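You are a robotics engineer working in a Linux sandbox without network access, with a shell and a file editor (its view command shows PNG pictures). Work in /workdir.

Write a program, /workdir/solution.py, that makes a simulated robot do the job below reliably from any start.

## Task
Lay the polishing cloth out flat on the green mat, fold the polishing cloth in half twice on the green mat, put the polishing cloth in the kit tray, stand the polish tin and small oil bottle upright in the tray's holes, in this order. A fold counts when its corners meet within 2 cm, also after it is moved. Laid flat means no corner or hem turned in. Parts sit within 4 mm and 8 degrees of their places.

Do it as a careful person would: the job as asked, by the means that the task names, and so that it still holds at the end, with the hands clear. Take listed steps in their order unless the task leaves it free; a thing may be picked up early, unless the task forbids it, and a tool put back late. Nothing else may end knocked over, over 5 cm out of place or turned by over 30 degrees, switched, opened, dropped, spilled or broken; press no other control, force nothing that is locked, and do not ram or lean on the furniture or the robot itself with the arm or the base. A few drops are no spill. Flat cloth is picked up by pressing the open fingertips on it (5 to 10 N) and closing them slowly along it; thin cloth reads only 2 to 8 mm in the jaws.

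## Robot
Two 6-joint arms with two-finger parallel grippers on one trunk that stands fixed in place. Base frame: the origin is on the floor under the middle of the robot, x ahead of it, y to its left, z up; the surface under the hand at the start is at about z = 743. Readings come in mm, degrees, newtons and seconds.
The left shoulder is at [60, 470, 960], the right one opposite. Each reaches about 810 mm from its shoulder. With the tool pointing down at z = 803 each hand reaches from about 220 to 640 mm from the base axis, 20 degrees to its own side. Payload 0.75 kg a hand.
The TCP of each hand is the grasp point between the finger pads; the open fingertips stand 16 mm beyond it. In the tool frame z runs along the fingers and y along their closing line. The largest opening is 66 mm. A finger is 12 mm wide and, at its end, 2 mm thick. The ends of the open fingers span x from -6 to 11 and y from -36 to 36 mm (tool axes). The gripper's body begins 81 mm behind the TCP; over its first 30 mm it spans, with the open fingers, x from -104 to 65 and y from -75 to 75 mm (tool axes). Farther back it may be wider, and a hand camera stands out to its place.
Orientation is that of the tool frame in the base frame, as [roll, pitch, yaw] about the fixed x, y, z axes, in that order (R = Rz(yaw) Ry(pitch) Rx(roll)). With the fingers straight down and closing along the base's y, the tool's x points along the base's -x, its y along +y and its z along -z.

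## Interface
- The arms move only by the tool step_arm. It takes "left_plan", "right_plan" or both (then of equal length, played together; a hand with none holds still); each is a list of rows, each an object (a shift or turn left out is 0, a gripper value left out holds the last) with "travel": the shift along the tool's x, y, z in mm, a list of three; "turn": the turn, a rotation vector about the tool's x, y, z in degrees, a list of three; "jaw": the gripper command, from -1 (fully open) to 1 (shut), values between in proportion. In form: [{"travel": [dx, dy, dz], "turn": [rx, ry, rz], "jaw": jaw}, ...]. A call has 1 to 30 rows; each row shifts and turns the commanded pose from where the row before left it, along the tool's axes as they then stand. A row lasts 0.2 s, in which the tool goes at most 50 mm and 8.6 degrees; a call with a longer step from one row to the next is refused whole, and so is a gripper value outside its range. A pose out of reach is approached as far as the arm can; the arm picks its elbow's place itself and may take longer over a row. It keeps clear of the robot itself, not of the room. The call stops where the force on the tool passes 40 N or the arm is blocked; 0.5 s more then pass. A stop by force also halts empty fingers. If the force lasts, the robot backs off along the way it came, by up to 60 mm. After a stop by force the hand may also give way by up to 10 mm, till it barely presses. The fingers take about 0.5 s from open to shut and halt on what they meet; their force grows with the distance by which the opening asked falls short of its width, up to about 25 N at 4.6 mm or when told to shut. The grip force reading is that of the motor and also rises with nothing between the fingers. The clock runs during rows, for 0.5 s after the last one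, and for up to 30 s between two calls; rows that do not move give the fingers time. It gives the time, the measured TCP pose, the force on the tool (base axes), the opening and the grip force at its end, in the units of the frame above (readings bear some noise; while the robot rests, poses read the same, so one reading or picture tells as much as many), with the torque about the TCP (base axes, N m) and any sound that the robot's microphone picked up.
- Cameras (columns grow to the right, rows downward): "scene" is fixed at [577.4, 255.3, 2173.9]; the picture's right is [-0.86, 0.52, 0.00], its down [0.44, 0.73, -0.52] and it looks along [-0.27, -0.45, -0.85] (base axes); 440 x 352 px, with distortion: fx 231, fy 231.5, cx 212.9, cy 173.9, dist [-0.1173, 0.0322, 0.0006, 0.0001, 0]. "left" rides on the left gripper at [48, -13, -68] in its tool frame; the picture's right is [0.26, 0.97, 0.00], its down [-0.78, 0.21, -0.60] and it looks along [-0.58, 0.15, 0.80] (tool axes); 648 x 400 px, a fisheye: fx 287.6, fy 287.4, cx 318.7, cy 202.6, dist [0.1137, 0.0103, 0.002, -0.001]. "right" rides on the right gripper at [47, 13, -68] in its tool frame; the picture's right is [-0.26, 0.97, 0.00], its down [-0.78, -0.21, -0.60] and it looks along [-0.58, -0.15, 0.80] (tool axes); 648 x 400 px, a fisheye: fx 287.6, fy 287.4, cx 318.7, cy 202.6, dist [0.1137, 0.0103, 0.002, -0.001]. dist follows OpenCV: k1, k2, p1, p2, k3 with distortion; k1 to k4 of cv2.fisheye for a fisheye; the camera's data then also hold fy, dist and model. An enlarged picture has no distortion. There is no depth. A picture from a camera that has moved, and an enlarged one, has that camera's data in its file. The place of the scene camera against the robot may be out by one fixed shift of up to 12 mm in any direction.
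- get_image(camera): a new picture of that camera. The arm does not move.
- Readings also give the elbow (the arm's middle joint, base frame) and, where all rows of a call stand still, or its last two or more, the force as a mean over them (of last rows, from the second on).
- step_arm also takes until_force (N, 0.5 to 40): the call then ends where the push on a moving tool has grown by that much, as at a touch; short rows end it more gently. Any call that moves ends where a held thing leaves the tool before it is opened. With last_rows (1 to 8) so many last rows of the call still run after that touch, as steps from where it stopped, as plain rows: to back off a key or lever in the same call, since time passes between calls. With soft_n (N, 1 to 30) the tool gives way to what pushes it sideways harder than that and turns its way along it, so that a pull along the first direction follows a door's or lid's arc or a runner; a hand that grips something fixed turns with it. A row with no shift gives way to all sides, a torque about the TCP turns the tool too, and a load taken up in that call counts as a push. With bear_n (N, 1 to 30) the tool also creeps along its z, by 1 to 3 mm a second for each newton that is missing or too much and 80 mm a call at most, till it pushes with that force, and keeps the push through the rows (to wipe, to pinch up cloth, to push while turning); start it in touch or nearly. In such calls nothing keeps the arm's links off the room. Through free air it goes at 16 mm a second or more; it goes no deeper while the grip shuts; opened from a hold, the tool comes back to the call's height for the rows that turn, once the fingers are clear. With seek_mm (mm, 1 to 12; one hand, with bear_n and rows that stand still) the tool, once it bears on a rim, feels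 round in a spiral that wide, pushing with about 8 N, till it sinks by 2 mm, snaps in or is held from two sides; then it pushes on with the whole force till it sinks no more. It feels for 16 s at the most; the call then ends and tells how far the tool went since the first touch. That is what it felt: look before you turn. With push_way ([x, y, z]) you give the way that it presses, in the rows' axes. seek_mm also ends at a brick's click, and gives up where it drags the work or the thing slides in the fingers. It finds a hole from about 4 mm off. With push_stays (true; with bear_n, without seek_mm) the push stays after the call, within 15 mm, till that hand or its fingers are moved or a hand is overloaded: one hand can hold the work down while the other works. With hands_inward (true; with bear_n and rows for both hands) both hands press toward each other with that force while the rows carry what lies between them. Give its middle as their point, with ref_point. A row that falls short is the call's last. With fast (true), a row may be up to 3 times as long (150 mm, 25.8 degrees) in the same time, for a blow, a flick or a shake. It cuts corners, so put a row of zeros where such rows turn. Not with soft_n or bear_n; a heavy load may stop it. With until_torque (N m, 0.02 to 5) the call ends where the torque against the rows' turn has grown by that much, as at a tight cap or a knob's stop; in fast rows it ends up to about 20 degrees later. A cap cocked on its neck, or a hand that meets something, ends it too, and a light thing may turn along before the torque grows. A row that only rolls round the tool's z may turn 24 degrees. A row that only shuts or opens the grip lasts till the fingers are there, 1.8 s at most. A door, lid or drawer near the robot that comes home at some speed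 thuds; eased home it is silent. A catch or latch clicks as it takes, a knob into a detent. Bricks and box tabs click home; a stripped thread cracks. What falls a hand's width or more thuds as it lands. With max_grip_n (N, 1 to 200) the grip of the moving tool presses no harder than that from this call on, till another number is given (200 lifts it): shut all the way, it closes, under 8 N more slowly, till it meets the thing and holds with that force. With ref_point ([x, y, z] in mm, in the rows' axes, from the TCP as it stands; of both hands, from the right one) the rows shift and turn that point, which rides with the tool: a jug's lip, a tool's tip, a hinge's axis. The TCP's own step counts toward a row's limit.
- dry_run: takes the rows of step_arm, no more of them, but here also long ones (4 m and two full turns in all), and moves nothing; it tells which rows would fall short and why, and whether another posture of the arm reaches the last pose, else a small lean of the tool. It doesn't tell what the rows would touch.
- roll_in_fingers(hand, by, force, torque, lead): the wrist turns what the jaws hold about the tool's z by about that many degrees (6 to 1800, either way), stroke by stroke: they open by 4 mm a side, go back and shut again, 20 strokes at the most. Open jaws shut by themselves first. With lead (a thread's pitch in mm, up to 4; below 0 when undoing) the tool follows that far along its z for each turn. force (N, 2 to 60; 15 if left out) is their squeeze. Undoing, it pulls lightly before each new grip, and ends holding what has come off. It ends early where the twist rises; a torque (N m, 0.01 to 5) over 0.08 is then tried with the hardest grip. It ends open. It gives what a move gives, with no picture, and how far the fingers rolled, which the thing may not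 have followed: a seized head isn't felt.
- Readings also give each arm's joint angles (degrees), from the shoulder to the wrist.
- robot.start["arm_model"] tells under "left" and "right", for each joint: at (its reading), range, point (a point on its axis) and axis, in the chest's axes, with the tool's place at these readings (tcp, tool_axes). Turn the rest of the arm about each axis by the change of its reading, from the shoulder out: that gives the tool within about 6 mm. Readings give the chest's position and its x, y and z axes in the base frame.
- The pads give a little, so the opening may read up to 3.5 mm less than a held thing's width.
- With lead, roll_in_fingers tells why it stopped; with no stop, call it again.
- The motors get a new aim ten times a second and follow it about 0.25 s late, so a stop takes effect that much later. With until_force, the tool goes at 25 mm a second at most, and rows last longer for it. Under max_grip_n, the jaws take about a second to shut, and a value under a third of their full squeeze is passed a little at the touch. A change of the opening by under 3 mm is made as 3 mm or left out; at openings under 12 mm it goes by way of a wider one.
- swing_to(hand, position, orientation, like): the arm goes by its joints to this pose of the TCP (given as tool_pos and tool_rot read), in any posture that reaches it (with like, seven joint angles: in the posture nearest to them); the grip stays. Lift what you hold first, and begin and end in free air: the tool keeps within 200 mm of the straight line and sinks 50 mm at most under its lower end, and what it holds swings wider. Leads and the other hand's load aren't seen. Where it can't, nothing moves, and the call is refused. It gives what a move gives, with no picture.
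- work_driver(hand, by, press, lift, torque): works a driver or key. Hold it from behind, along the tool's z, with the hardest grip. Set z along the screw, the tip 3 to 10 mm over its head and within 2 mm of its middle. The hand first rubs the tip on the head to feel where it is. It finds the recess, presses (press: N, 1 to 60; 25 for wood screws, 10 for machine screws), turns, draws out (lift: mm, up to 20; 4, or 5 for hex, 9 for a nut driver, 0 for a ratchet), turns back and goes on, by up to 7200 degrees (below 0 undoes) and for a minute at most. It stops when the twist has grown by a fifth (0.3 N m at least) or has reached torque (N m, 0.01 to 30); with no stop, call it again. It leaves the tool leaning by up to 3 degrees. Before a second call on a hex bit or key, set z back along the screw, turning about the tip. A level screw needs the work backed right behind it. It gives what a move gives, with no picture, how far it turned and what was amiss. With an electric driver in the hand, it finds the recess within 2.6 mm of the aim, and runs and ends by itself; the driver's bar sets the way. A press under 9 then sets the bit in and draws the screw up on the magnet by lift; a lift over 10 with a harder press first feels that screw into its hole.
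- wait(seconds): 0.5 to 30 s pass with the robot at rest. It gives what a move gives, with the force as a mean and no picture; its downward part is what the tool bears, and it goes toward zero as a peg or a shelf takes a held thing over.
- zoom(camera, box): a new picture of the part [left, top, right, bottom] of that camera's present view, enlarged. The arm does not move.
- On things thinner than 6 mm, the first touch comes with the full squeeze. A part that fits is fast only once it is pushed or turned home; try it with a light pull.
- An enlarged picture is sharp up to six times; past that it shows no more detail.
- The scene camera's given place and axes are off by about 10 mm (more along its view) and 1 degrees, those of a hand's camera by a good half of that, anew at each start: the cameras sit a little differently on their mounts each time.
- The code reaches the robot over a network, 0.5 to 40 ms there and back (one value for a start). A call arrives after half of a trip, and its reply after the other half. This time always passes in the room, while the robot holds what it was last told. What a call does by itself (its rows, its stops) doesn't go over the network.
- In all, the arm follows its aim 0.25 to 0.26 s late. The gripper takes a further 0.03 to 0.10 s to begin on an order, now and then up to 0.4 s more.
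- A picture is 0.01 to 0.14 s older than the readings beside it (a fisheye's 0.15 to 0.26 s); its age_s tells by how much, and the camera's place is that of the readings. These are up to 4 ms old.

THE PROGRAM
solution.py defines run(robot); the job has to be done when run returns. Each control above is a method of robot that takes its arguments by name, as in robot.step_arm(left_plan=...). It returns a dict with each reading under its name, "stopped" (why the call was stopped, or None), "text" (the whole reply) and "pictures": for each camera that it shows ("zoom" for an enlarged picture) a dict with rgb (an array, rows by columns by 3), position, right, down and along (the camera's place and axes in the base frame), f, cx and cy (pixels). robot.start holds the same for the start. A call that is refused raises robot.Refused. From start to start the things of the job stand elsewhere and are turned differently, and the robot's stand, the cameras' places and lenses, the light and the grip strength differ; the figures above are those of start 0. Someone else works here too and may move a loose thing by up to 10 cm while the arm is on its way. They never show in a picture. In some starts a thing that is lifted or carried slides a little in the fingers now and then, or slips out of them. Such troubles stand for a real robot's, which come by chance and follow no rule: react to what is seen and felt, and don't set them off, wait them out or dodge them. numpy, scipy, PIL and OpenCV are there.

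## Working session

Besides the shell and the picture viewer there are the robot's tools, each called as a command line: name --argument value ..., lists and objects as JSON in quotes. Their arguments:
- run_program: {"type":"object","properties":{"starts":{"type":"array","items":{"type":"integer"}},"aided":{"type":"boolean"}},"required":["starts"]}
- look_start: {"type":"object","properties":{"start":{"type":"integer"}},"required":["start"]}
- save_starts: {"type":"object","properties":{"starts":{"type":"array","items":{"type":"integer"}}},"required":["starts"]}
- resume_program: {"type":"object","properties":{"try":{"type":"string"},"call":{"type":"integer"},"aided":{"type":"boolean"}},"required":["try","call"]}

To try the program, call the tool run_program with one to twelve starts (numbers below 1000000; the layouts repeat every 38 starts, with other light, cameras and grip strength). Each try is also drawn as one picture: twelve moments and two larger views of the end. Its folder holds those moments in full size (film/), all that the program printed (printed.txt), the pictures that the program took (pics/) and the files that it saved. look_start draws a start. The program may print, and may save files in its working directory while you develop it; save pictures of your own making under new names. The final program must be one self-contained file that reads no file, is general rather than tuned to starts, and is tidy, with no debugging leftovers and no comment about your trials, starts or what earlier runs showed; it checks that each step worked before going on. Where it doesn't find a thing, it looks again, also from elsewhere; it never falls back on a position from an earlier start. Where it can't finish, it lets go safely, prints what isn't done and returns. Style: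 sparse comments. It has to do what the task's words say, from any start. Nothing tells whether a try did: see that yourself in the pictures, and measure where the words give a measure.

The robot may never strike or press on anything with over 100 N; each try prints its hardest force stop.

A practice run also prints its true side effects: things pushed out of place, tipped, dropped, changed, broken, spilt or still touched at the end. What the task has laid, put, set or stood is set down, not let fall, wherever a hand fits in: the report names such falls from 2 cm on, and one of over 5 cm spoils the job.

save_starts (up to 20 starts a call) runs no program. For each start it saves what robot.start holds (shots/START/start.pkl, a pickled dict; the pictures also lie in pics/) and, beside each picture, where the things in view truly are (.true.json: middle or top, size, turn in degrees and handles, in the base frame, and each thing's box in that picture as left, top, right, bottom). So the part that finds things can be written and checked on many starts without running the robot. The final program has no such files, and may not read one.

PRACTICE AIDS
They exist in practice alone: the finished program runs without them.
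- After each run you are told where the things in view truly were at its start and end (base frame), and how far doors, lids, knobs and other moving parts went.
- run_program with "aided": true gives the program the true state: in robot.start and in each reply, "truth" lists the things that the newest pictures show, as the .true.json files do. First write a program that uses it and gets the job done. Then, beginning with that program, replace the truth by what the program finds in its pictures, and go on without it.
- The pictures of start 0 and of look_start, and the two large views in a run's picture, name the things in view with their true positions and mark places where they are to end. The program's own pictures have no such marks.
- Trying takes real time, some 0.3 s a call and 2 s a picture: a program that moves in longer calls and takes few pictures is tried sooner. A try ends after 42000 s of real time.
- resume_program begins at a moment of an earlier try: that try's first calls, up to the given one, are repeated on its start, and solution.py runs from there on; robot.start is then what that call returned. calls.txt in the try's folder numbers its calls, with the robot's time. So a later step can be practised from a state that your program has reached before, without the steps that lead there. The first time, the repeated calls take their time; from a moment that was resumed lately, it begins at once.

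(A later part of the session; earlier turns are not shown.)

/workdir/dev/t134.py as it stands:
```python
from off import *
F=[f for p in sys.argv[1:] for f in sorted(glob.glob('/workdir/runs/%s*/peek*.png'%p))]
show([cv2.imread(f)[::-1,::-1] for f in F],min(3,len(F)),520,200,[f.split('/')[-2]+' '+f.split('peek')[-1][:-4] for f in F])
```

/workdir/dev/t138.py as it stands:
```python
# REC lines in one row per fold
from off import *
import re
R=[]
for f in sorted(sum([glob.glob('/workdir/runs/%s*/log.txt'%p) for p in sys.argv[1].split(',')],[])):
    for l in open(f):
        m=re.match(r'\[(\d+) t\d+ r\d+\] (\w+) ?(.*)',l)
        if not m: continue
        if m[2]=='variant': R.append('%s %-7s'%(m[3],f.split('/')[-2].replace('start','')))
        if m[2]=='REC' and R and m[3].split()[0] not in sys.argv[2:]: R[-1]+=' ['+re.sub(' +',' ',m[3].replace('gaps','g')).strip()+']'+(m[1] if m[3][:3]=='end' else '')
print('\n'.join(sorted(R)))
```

run_program --starts '[13,20,41,45,52,64,70,7,21,28]' --aided true

```text
start 13: the program ran to its end; ended at 282 s after 191 calls; force stops 0; side effects: none; picture: runs/148_start13/film.png
truly, at the start (base frame, mm): polishing cloth middle [407.0, -146.0, 760.0], its own corners [[326.0, -82.0, 744.0], [421.0, -142.0, 744.0], [540.0, -179.0, 744.0], [332.0, -149.0, 744.0]], 22% lying open; green mat top [393.0, -69.0, 743.0], turned -90.0 degrees; kit tray top [314.0, -454.0, 745.0], turned -90.0 degrees; polish tin middle [275.0, 218.0, 754.0], turned -99.0 degrees; small oil bottle middle [470.0, 242.0, 777.0], turned -6.0 degrees; kit tray middle [353.0, -454.0, 755.0], turned -90.0 degrees; teak offcut middle [768.0, -429.0, 751.0], turned -102.0 degrees
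truly, at the end (base frame, mm): polishing cloth middle [439.0, -40.0, 751.0], its own corners [[512.0, 89.0, 748.0], [520.0, -160.0, 752.0], [521.0, -163.0, 744.0], [509.0, 89.0, 744.0]], 39% lying open; green mat top [393.0, -69.0, 743.0], turned -90.0 degrees; kit tray top [314.0, -454.0, 745.0], turned -90.0 degrees; polish tin middle [275.0, 218.0, 754.0], turned -99.0 degrees; small oil bottle middle [470.0, 242.0, 777.0], turned -6.0 degrees; kit tray middle [353.0, -454.0, 755.0], turned -90.0 degrees; four-slot shelf middle [383.0, 630.0, 746.0], turned -90.0 degrees; sample fob middle [554.0, 570.0, 760.0], turned -90.0 degrees; three-slot shelf middle [473.0, 630.0, 746.0], turned -90.0 degrees; yellow sample disc middle [602.0, 581.0, 773.0], turned -90.0 degrees; sample fob middle [554.0, 617.0, 760.0], turned -90.0 degrees; red sample disc middle [602.0, 639.0, 773.0], turned -90.0 degrees; sample holder middle [578.0, 640.0, 748.0], turned -90.0 degrees
Trying again: the cloth slipped, or an arm was stopped

start 20: the program ran to its end; ended at 332 s after 211 calls; force stops 0; side effects: none; picture: runs/148_start20/film.png
truly, at the start (base frame, mm): polishing cloth middle [432.0, 46.0, 760.0], its own corners [[352.0, 112.0, 744.0], [425.0, 29.0, 744.0], [572.0, 14.0, 744.0], [357.0, 48.0, 753.0]], 21% lying open; green mat top [443.0, 81.0, 743.0], turned -90.0 degrees; kit tray top [364.0, -304.0, 745.0], turned -90.0 degrees; polish tin middle [618.0, 404.0, 754.0], turned -167.0 degrees; small oil bottle middle [300.0, 378.0, 777.0], turned -22.0 degrees; kit tray middle [403.0, -304.0, 755.0], turned -90.0 degrees
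truly, at the end (base frame, mm): polishing cloth middle [448.0, 27.0, 747.0], its own corners [[542.0, 79.0, 744.0], [547.0, 81.0, 752.0], [552.0, 75.0, 748.0], [544.0, 71.0, 746.0]], 26% lying open; green mat top [443.0, 81.0, 743.0], turned -90.0 degrees; kit tray top [364.0, -304.0, 745.0], turned -90.0 degrees; polish tin middle [618.0, 404.0, 754.0], turned -167.0 degrees; small oil bottle middle [300.0, 378.0, 777.0], turned -22.0 degrees; kit tray middle [403.0, -304.0, 755.0], turned -90.0 degrees; teal dowel middle [352.0, -649.0, 783.0], turned -90.0 degrees; teal dowel middle [390.0, -649.0, 783.0], turned -90.0 degrees; teal dowel middle [428.0, -649.0, 783.0], turned -90.0 degrees; teal dowel middle [466.0, -649.0, 783.0], turned -90.0 degrees; dowel holder middle [428.0, -649.0, 751.0], turned -90.0 degrees; teal dowel middle [504.0, -649.0, 783.0], turned -90.0 degrees

start 41: the program ran to its end; ended at 324 s after 205 calls; force stops 0; side effects: none; picture: runs/148_start41/film.png
truly, at the start (base frame, mm): polishing cloth middle [380.0, 110.0, 761.0], its own corners [[317.0, 189.0, 744.0], [388.0, 115.0, 744.0], [488.0, 10.0, 744.0], [319.0, 130.0, 748.0]], 21% lying open; green mat top [443.0, 131.0, 743.0], turned -90.0 degrees; kit tray top [364.0, -254.0, 745.0], turned -90.0 degrees; polish tin middle [497.0, 422.0, 754.0], turned 90.0 degrees; small oil bottle middle [262.0, 423.0, 777.0], turned -114.0 degrees; kit tray middle [403.0, -254.0, 755.0], turned -90.0 degrees
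truly, at the end (base frame, mm): polishing cloth middle [460.0, 30.0, 747.0], its own corners [[548.0, 89.0, 744.0], [553.0, 87.0, 752.0], [566.0, 73.0, 753.0], [562.0, 74.0, 744.0]], 27% lying open; green mat top [443.0, 131.0, 743.0], turned -90.0 degrees; kit tray top [364.0, -254.0, 745.0], turned -90.0 degrees; polish tin middle [497.0, 422.0, 754.0], turned 90.0 degrees; small oil bottle middle [262.0, 423.0, 777.0], turned -114.0 degrees; kit tray middle [403.0, -254.0, 755.0], turned -90.0 degrees; teal dowel middle [352.0, -599.0, 783.0], turned -90.0 degrees; teal dowel middle [390.0, -599.0, 783.0], turned -90.0 degrees; teal dowel middle [428.0, -599.0, 783.0], turned -90.0 degrees; teal dowel middle [466.0, -599.0, 783.0], turned -90.0 degrees; dowel holder middle [428.0, -599.0, 751.0], turned -90.0 degrees; teal dowel middle [504.0, -599.0, 783.0], turned -90.0 degrees

start 45: the program ran to its end; ended at 311 s after 203 calls; force stops 0; side effects: none; picture: runs/148_start45/film.png
truly, at the start (base frame, mm): polishing cloth middle [419.0, -140.0, 759.0], its own corners [[383.0, -40.0, 744.0], [418.0, -135.0, 744.0], [520.0, -235.0, 744.0], [349.0, -121.0, 744.0]], 27% lying open; green mat top [393.0, -69.0, 743.0], turned -90.0 degrees; kit tray top [314.0, -454.0, 745.0], turned -90.0 degrees; polish tin middle [251.0, 242.0, 754.0], turned 137.0 degrees; small oil bottle middle [504.0, 246.0, 777.0], turned 69.0 degrees; kit tray middle [353.0, -454.0, 755.0], turned -90.0 degrees
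truly, at the end (base frame, mm): polishing cloth middle [453.0, -30.0, 747.0], its own corners [[554.0, -83.0, 749.0], [542.0, -84.0, 744.0], [550.0, -83.0, 745.0], [554.0, -81.0, 747.0]], 26% lying open; green mat top [393.0, -69.0, 743.0], turned -90.0 degrees; kit tray top [314.0, -454.0, 745.0], turned -90.0 degrees; polish tin middle [251.0, 242.0, 754.0], turned 137.0 degrees; small oil bottle middle [504.0, 246.0, 777.0], turned 69.0 degrees; kit tray middle [353.0, -454.0, 755.0], turned -90.0 degrees; four-slot shelf middle [383.0, 630.0, 746.0], turned -90.0 degrees; sample fob middle [554.0, 569.0, 760.0], turned -90.0 degrees; three-slot shelf middle [473.0, 630.0, 746.0], turned -90.0 degrees; yellow sample disc middle [602.0, 581.0, 773.0], turned -90.0 degrees; red sample disc middle [602.0, 639.0, 773.0], turned -90.0 degrees; sample holder middle [578.0, 640.0, 748.0], turned -90.0 degrees

start 52: the program ran to its end; ended at 349 s after 228 calls; force stops 0; side effects: none; picture: runs/148_start52/film.png
truly, at the start (base frame, mm): polishing cloth middle [422.0, -79.0, 758.0], its own corners [[332.0, -19.0, 744.0], [397.0, -102.0, 744.0], [575.0, -129.0, 744.0], [355.0, -93.0, 744.0]], 25% lying open; green mat top [393.0, -19.0, 743.0], turned -90.0 degrees; kit tray top [314.0, -404.0, 745.0], turned -90.0 degrees; polish tin middle [271.0, 295.0, 754.0], turned -60.0 degrees; small oil bottle middle [562.0, 282.0, 777.0], turned 4.0 degrees; kit tray middle [353.0, -404.0, 755.0], turned -90.0 degrees
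truly, at the end (base frame, mm): polishing cloth middle [457.0, -24.0, 747.0], its own corners [[563.0, -63.0, 748.0], [561.0, -64.0, 745.0], [546.0, -85.0, 747.0], [553.0, -79.0, 750.0]], 27% lying open; green mat top [393.0, -19.0, 743.0], turned -90.0 degrees; kit tray top [314.0, -404.0, 745.0], turned -90.0 degrees; polish tin middle [271.0, 295.0, 754.0], turned -60.0 degrees; small oil bottle middle [562.0, 282.0, 777.0], turned 4.0 degrees; kit tray middle [353.0, -404.0, 755.0], turned -90.0 degrees; four-slot shelf middle [383.0, 680.0, 746.0], turned -90.0 degrees; three-slot shelf middle [473.0, 680.0, 746.0], turned -90.0 degrees; yellow sample disc middle [602.0, 631.0, 773.0], turned -90.0 degrees; teal dowel middle [340.0, -749.0, 783.0], turned -90.0 degrees; teal dowel middle [378.0, -749.0, 783.0], turned -90.0 degrees; teal dowel middle [302.0, -749.0, 783.0], turned -90.0 degrees; teal dowel middle [416.0, -749.0, 783.0], turned -90.0 degrees; teal dowel middle [454.0, -749.0, 783.0], turned -90.0 degrees

start 64: the program ran to its end; ended at 336 s after 211 calls; force stops 0; side effects: none; picture: runs/148_start64/film.png
truly, at the start (base frame, mm): polishing cloth middle [347.0, 136.0, 759.0], its own corners [[265.0, 191.0, 744.0], [343.0, 139.0, 744.0], [487.0, 90.0, 744.0], [275.0, 114.0, 744.0]], 27% lying open; green mat top [393.0, 131.0, 743.0], turned -90.0 degrees; kit tray top [314.0, -254.0, 745.0], turned -90.0 degrees; polish tin middle [280.0, 436.0, 754.0], turned 155.0 degrees; small oil bottle middle [506.0, 416.0, 777.0], turned 86.0 degrees; kit tray middle [353.0, -254.0, 755.0], turned -90.0 degrees
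truly, at the end (base frame, mm): polishing cloth middle [449.0, 26.0, 747.0], its own corners [[552.0, 75.0, 749.0], [541.0, 76.0, 744.0], [548.0, 75.0, 744.0], [550.0, 70.0, 744.0]], 26% lying open; green mat top [393.0, 131.0, 743.0], turned -90.0 degrees; kit tray top [314.0, -254.0, 745.0], turned -90.0 degrees; small oil bottle middle [506.0, 416.0, 777.0], turned 86.0 degrees; kit tray middle [353.0, -254.0, 755.0], turned -90.0 degrees; teal dowel middle [340.0, -599.0, 783.0], turned -90.0 degrees; teal dowel middle [378.0, -599.0, 783.0], turned -90.0 degrees; teal dowel middle [302.0, -599.0, 783.0], turned -90.0 degrees; teal dowel middle [416.0, -599.0, 783.0], turned -90.0 degrees; teal dowel middle [454.0, -599.0, 783.0], turned -90.0 degrees; dowel holder middle [378.0, -599.0, 751.0], turned -90.0 degrees

start 70: the program ran to its end; ended at 332 s after 212 calls; force stops 0; side effects: none; picture: runs/148_start70/film.png
truly, at the start (base frame, mm): polishing cloth middle [403.0, -99.0, 760.0], its own corners [[343.0, -1.0, 744.0], [404.0, -106.0, 744.0], [512.0, -203.0, 744.0], [332.0, -82.0, 746.0]], 25% lying open; green mat top [443.0, -69.0, 743.0], turned -90.0 degrees; kit tray top [364.0, -454.0, 745.0], turned -90.0 degrees; polish tin middle [337.0, 232.0, 754.0], turned 9.0 degrees; small oil bottle middle [486.0, 226.0, 777.0], turned -149.0 degrees; kit tray middle [403.0, -454.0, 755.0], turned -90.0 degrees
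truly, at the end (base frame, mm): polishing cloth middle [452.0, -32.0, 747.0], its own corners [[554.0, -80.0, 754.0], [543.0, -89.0, 744.0], [550.0, -85.0, 744.0], [552.0, -76.0, 748.0]], 26% lying open; green mat top [443.0, -69.0, 743.0], turned -90.0 degrees; kit tray top [364.0, -454.0, 745.0], turned -90.0 degrees; polish tin middle [337.0, 232.0, 754.0], turned 9.0 degrees; small oil bottle middle [486.0, 226.0, 777.0], turned -149.0 degrees; kit tray middle [403.0, -454.0, 755.0], turned -90.0 degrees; four-slot shelf middle [433.0, 630.0, 746.0], turned -90.0 degrees; three-slot shelf middle [523.0, 630.0, 746.0], turned -90.0 degrees; sample fob middle [604.0, 570.0, 760.0], turned -90.0 degrees; yellow sample disc middle [652.0, 581.0, 773.0], turned -90.0 degrees

start 7: the program ran to its end; ended at 329 s after 202 calls; force stops 0; side effects: none; picture: runs/148_start7/film.png
truly, at the start (base frame, mm): polishing cloth middle [419.0, -140.0, 759.0], its own corners [[383.0, -40.0, 744.0], [418.0, -135.0, 744.0], [520.0, -235.0, 744.0], [349.0, -121.0, 744.0]], 27% lying open; green mat top [393.0, -69.0, 743.0], turned -90.0 degrees; kit tray top [314.0, -454.0, 745.0], turned -90.0 degrees; polish tin middle [251.0, 242.0, 754.0], turned 137.0 degrees; small oil bottle middle [504.0, 246.0, 777.0], turned 69.0 degrees; kit tray middle [353.0, -454.0, 755.0], turned -90.0 degrees
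truly, at the end (base frame, mm): polishing cloth middle [457.0, -32.0, 747.0], its own corners [[559.0, -81.0, 749.0], [550.0, -84.0, 744.0], [557.0, -80.0, 744.0], [562.0, -72.0, 747.0]], 27% lying open; green mat top [393.0, -69.0, 743.0], turned -90.0 degrees; kit tray top [314.0, -454.0, 745.0], turned -90.0 degrees; polish tin middle [251.0, 242.0, 754.0], turned 137.0 degrees; small oil bottle middle [504.0, 246.0, 777.0], turned 69.0 degrees; kit tray middle [353.0, -454.0, 755.0], turned -90.0 degrees; four-slot shelf middle [383.0, 630.0, 746.0], turned -90.0 degrees; sample fob middle [554.0, 569.0, 760.0], turned -90.0 degrees; three-slot shelf middle [473.0, 630.0, 746.0], turned -90.0 degrees; yellow sample disc middle [602.0, 581.0, 773.0], turned -90.0 degrees; red sample disc middle [602.0, 639.0, 773.0], turned -90.0 degrees; sample holder middle [578.0, 640.0, 748.0], turned -90.0 degrees

start 21: the program ran to its end; ended at 424 s after 272 calls; force stops 0; side effects: none; picture: runs/148_start21/film.png
truly, at the start (base frame, mm): polishing cloth middle [471.0, -24.0, 758.0], its own corners [[387.0, 30.0, 744.0], [482.0, -38.0, 744.0], [614.0, -57.0, 756.0], [391.0, -19.0, 745.0]], 24% lying open; green mat top [443.0, -69.0, 743.0], turned -90.0 degrees; kit tray top [364.0, -454.0, 745.0], turned -90.0 degrees; polish tin middle [392.0, 234.0, 754.0], turned -136.0 degrees; small oil bottle middle [477.0, 231.0, 777.0], turned 65.0 degrees; kit tray middle [403.0, -454.0, 755.0], turned -90.0 degrees
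truly, at the end (base frame, mm): polishing cloth middle [450.0, -34.0, 747.0], its own corners [[548.0, -86.0, 756.0], [550.0, -81.0, 748.0], [546.0, -89.0, 748.0], [540.0, -90.0, 744.0]], 26% lying open; green mat top [443.0, -69.0, 743.0], turned -90.0 degrees; kit tray top [364.0, -454.0, 745.0], turned -90.0 degrees; polish tin middle [392.0, 234.0, 754.0], turned -136.0 degrees; small oil bottle middle [477.0, 231.0, 777.0], turned 65.0 degrees; kit tray middle [403.0, -454.0, 755.0], turned -90.0 degrees; four-slot shelf middle [433.0, 630.0, 746.0], turned -90.0 degrees; three-slot shelf middle [523.0, 630.0, 746.0], turned -90.0 degrees; sample fob middle [604.0, 570.0, 760.0], turned -90.0 degrees; sample fob middle [604.0, 617.0, 760.0], turned -90.0 degrees; yellow sample disc middle [652.0, 581.0, 773.0], turned -90.0 degrees

start 28: the program ran to its end; ended at 378 s after 240 calls; force stops 0; side effects: none; picture: runs/148_start28/film.png
truly, at the start (base frame, mm): polishing cloth middle [496.0, -29.0, 759.0], its own corners [[412.0, 34.0, 744.0], [478.0, -44.0, 744.0], [646.0, -105.0, 744.0], [428.0, -52.0, 744.0]], 27% lying open; green mat top [443.0, -19.0, 743.0], turned -90.0 degrees; kit tray top [364.0, -404.0, 745.0], turned -90.0 degrees; polish tin middle [374.0, 289.0, 754.0], turned -87.0 degrees; small oil bottle middle [513.0, 261.0, 777.0], turned 16.0 degrees
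truly, at the end (base frame, mm): polishing cloth middle [456.0, 50.0, 752.0], its own corners [[531.0, 115.0, 744.0], [555.0, 83.0, 749.0], [482.0, -1.0, 744.0], [473.0, 35.0, 744.0]], 27% lying open; green mat top [443.0, -19.0, 743.0], turned -90.0 degrees; kit tray top [364.0, -404.0, 745.0], turned -90.0 degrees; polish tin middle [374.0, 289.0, 754.0], turned -87.0 degrees; small oil bottle middle [513.0, 261.0, 777.0], turned 16.0 degrees; kit tray middle [403.0, -404.0, 755.0], turned -90.0 degrees; four-slot shelf middle [433.0, 680.0, 746.0], turned -90.0 degrees; teal dowel middle [352.0, -749.0, 783.0], turned -90.0 degrees; sample fob middle [604.0, 620.0, 760.0], turned -90.0 degrees; teal dowel middle [390.0, -749.0, 783.0], turned -90.0 degrees; three-slot shelf middle [523.0, 680.0, 746.0], turned -90.0 degrees; teal dowel middle [428.0, -749.0, 783.0], turned -90.0 degrees; teal dowel middle [466.0, -749.0, 783.0], turned -90.0 degrees
```

```bash
cd /workdir/dev; python3 t138.py 148 up; python3 t134.py 148
```

```text
Aa 148_13  [g30 13 13 12 12 g 3.7 2.7] [open 20 20 15 16 g 23.8 23.8] [shut 22 21 22 23 g 6.1 3.4]
Aa 148_20  [g30 12 10 11 10 g 3.9 2.7] [open 18 16 16 16 g 23.8 23.8] [shut 26 22 22 22 g 5.1 4.3] [hang 4 22 27 38 | 7 -1 -1 4 | 137 137 140 124 M36 [4.7, 4.3]] [end -5 0 6 -1 | 1 -6 1 4 | 1 3 5 9 M12]204
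Aa 148_21  [g30 17 17 9 9 g 2.6 3.0] [open 20 20 12 13 g 24.4 23.9] [shut 30 29 18 19 g 5.3 4.9] [hang -14 -10 -5 29 | 7 10 -2 16 | 138 139 143 131 M44 [4.6, 5.3]] [end -7 -1 6 2 | 1 2 -4 0 | 1 5 5 13 M15]265
Aa 148_28  [g30 8 0 -1 -3 g 0.0 1.6] [open 11 3 0 -1 g 24.0 24.4] [shut 15 5 5 6 g 3.6 4.4] [hang -99 -96 -37 -11 | -99 -126 -192 -168 | 159 160 160 150 M112 [4.0, 3.6]] [end -47 -43 39 51 | 46 9 -46 -8 | 1 1 1 6 M126]233
Aa 148_41  [g30 15 7 4 12 g 2.5 3.6] [open 20 12 8 16 g 24.5 23.4] [shut 22 12 14 24 g 4.7 7.2] [hang 3 8 11 12 | 6 -3 -4 8 | 141 154 155 132 M26 [4.7, 4.3]] [end -12 7 11 -6 | 5 -5 -4 4 | 1 1 10 9 M26]198
Aa 148_45  [g30 16 15 9 9 g 3.0 3.0] [open 21 20 15 15 g 24.1 24.1] [shut 26 26 20 20 g 4.8 4.8] [hang -18 -17 7 12 | 10 16 18 24 | 136 139 138 133 M33 [4.4, 4.8]] [end -8 0 4 4 | -2 0 0 2 | 1 2 4 6 M13]196
Aa 148_52  [g30 17 7 3 11 g 2.1 4.5] [open 19 10 6 14 g 24.1 23.8] [shut 24 10 14 22 g 4.5 4.9] [hang -6 2 8 10 | 13 0 0 17 | 140 153 154 131 M29 [4.9, 4.5]] [end -13 8 10 -5 | 8 -6 -7 5 | 4 2 5 7 M28]221
Aa 148_64  [g30 16 15 9 8 g 3.1 4.2] [open 21 21 11 11 g 24.1 24.1] [shut 25 25 22 22 g 5.2 4.6] [hang -8 1 6 27 | 6 11 3 16 | 134 140 136 132 M36 [4.8, 4.4]] [end -7 0 3 4 | 0 1 -3 2 | 1 1 1 6 M12]204
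Aa 148_7   [g30 17 16 9 10 g 3.0 2.7] [open 19 19 15 17 g 23.9 23.6] [shut 24 24 17 21 g 4.6 4.9] [hang -20 4 5 27 | 10 18 11 24 | 135 138 142 128 M50 [4.9, 4.6]] [end -8 0 7 1 | 2 1 -5 2 | 1 1 4 6 M17]195
Aa 148_70  [g30 15 13 11 12 g 2.7 3.2] [open 19 17 17 18 g 23.7 24.2] [shut 24 22 20 21 g 4.8 5.6] [hang -12 0 8 30 | 16 20 11 25 | 134 137 136 127 M44 [4.5, 4.5]] [end -9 -1 4 5 | 4 2 -5 -1 | 1 1 5 11 M17]205
```

```bash
cd /workdir/runs; for s in 41 52 28 45 20 64 13; do echo "== $s"; awk '/CHECKPOINT strip/{f=1} f' 148_start$s/log.txt | grep "jaws\|STOP\|pinch\|find_edge" | sed 's/array//g; s/  */ /g; s/[()]//g' | cut -d']' -f2- | awk -v s=$s '/jaws/{n++; if(n>2&&s!=13) next} {print}' | cut -c1-150; done
```

```text
== 41
 find_edge 'left', [-1., 0.]
 find_edge 'right', [ 3.2, -0.1]
 jaws ['l', [-1.2, -1.9, 0.7], [-1., 1., 18.], 29.5, 0.0, 'r', [1.9, 2.1, 3.2], [-1., -1., 14.], 29.9, 0.0]
 STOP step_arm stopped in row 4 left hand: the held thing left the tool; 
 jaws ['l', [ 0.3, -0.2, -0.1], [ 8., -10., -0.], 18.7, 0.8, 'r', [ 1.6, -1.1, 3.4], [-1., -3., -2.], 17.6, 0.0]
 pinch None, [4.7, 4.7], ['l', [68, -59, 2], 0, 11, 'r', [-69, -60, 4], 0, 36], 'W11'
 STOP step_arm stopped in row 12 right hand: the held thing left the tool
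== 52
 find_edge 'left', [ 3., -0.]
 find_edge 'right', [-0.2, 0. ]
 jaws ['l', [ 0.5, -0.6, 2. ], [-2., 2., 16.], 29.7, 0.1, 'r', [-0.8, 0.2, 0.8], [-1., 0., 19.], 29.7, 0.0]
 STOP step_arm stopped in row 5 right hand: the held thing left the tool;
 jaws ['l', [0.3, 0.9, 0.2], [0., 1., 1.], 15.7, 0.0, 'r', [0.5, 0.7, 0.6], [8., 9., 0.], 12.9, 0.2]
 pinch None, [4.9, 4.5], ['l', [-23, -22, 4], 0, 36, 'r', [114, -24, 2], 0, 11], 'W11'
== 28
 find_edge 'left', [0., 0.]
 find_edge 'right', [-1., 0.]
 jaws ['l', [ 2.4, -3.5, 2.7], [ 0., 3., 14.], 30.0, 0.1, 'r', [-0.7, 2.3, 1. ], [ 3., 4., 17.], 29.2, 0.0]
 STOP step_arm stopped in row 6 right hand: the held thing left the tool;
 jaws ['l', [ 1. , -2.8, 2.8], [-1., 3., 0.], 14.4, 0.1, 'r', [2. , 0.2, 3.8], [-6., -8., 1.], 16.0, 0.1]
 pinch None, [4.4, 4.0], ['l', [-75, -18, 4], -1, 36, 'r', [63, -22, 2], -1, 11], 'W11'
== 45
 find_edge 'left', [3., 0.]
 find_edge 'right', [-0.3, -0. ]
 jaws ['l', [ 3.1, -1.5, 2.3], [-3., 1., 15.], 30.0, 0.5, 'r', [1. , 0.5, 0.5], [-3., -4., 16.], 29.6, 0.1]
 STOP step_arm stopped in row 10 right hand: the held thing left the tool
 jaws ['l', [ 0.4, -0.4, 0.1], [ 1., -5., -1.], 5.5, 2.1, 'r', [0.5, 0.1, 1.3], [-7., -7., 0.], 4.8, 1.3]
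 pinch None, [4.8, 4.8], ['l', [-22, 24, 4], 0, 36, 'r', [117, 27, 2], 0, 11], 'W11'
 STOP step_arm stopped in row 14 left hand: the held thing left the tool;
== 20
 find_edge 'left', [-1., -0.]
 find_edge 'right', [3., 0.]
 jaws ['l', [ 0.1, -0.9, 0.5], [ 2., -1., 14.], 30.0, 0.1, 'r', [0.5, 2.7, 3.1], [-2., -5., 18.], 30.0, 0.0]
 STOP step_arm stopped in row 5 left hand: the held thing left the tool; 
 jaws ['l', [ 0.9, -1. , 0.6], [ 2., -2., -1.], 13.3, 0.5, 'r', [1.2, 0. , 2.7], [-1., -3., -2.], 15.2, 0.0]
 pinch None, [5.1, 4.3], ['l', [60, -37, 2], 0, 11, 'r', [-77, -39, 4], 0, 36], 'W11'
== 64
 find_edge 'left', [-1., 0.]
 find_edge 'right', [ 4., -0.]
 jaws ['l', [-0. , -1.7, 0.9], [ 3., -3., 18.], 29.4, 0.1, 'r', [2.4, 2. , 1.4], [-3., -7., 16.], 29.4, 0.1]
 STOP step_arm stopped in row 7 left hand: the held thing left the tool; 
 jaws ['l', [ 0.2, -0.3, 0.5], [-6., 7., 2.], 8.6, 0.5, 'r', [0.6, 0.4, 0.2], [ 3., 11., -1.], 10.5, 0.0]
 pinch None, [5.2, 4.6], ['l', [112, -60, 2], 0, 11, 'r', [-26, -59, 4], 0, 36], 'W11'
== 13
 find_edge 'left', [2.3, 0. ]
 find_edge 'right', [-1., -0.]
 jaws ['l', [ 1.8, -2.6, 2.5], [-1., -0., 16.], 29.6, 0.4, 'r', [ 0.3, -0.4, 0.6], [ 2., -0., 17.], 29.9, 0.0]
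 STOP step_arm stopped in row 6 right hand: the held thing left the tool;
 jaws ['l', [-0. , 0.9, 0.7], [ 2., -6., -5.], 13.9, 0.1, 'r', [-0.5, -0.4, 1.2], [ -8., -10., 0.], 13.3, 0.0]
 jaws ['l', [1.2, 1.1, 3.9], [-1., 4., -2.], 2.7, 32.2, 'r', [0.1, 0.4, 0.7], [-5., -6., 1.], 3.7, 4.1]
 jaws ['l', [3. , 1.8, 9.2], [-2., 5., 1.], 23.8, 0.1, 'r', [-0.7, 0.9, 3.4], [ 2., 3., -3.], 23.8, 0.1]
 jaws ['l', [ 3.1, -0.6, 9.3], [-3., 7., 2.], 3.4, 25.7, 'r', [-0.4, -0.5, -1.5], [-2., -2., 3.], 6.1, 4.7]
 STOP step_arm stopped in row 2 right hand: the held thing left the tool;
 STOP refused swing_to it found no way there; nothing moved
 pinch None, [5.1, 3.7], ['l', [-24, 25, 4], 0, 36, 'r', [114, 26, 2], 0, 11], 'W11'
 STOP short can: row 1 row 1: the arm would meet the other arm; short by 9.0 mm and 1.0 degrees
 STOP refused swing_to it found no way there; nothing moved
```

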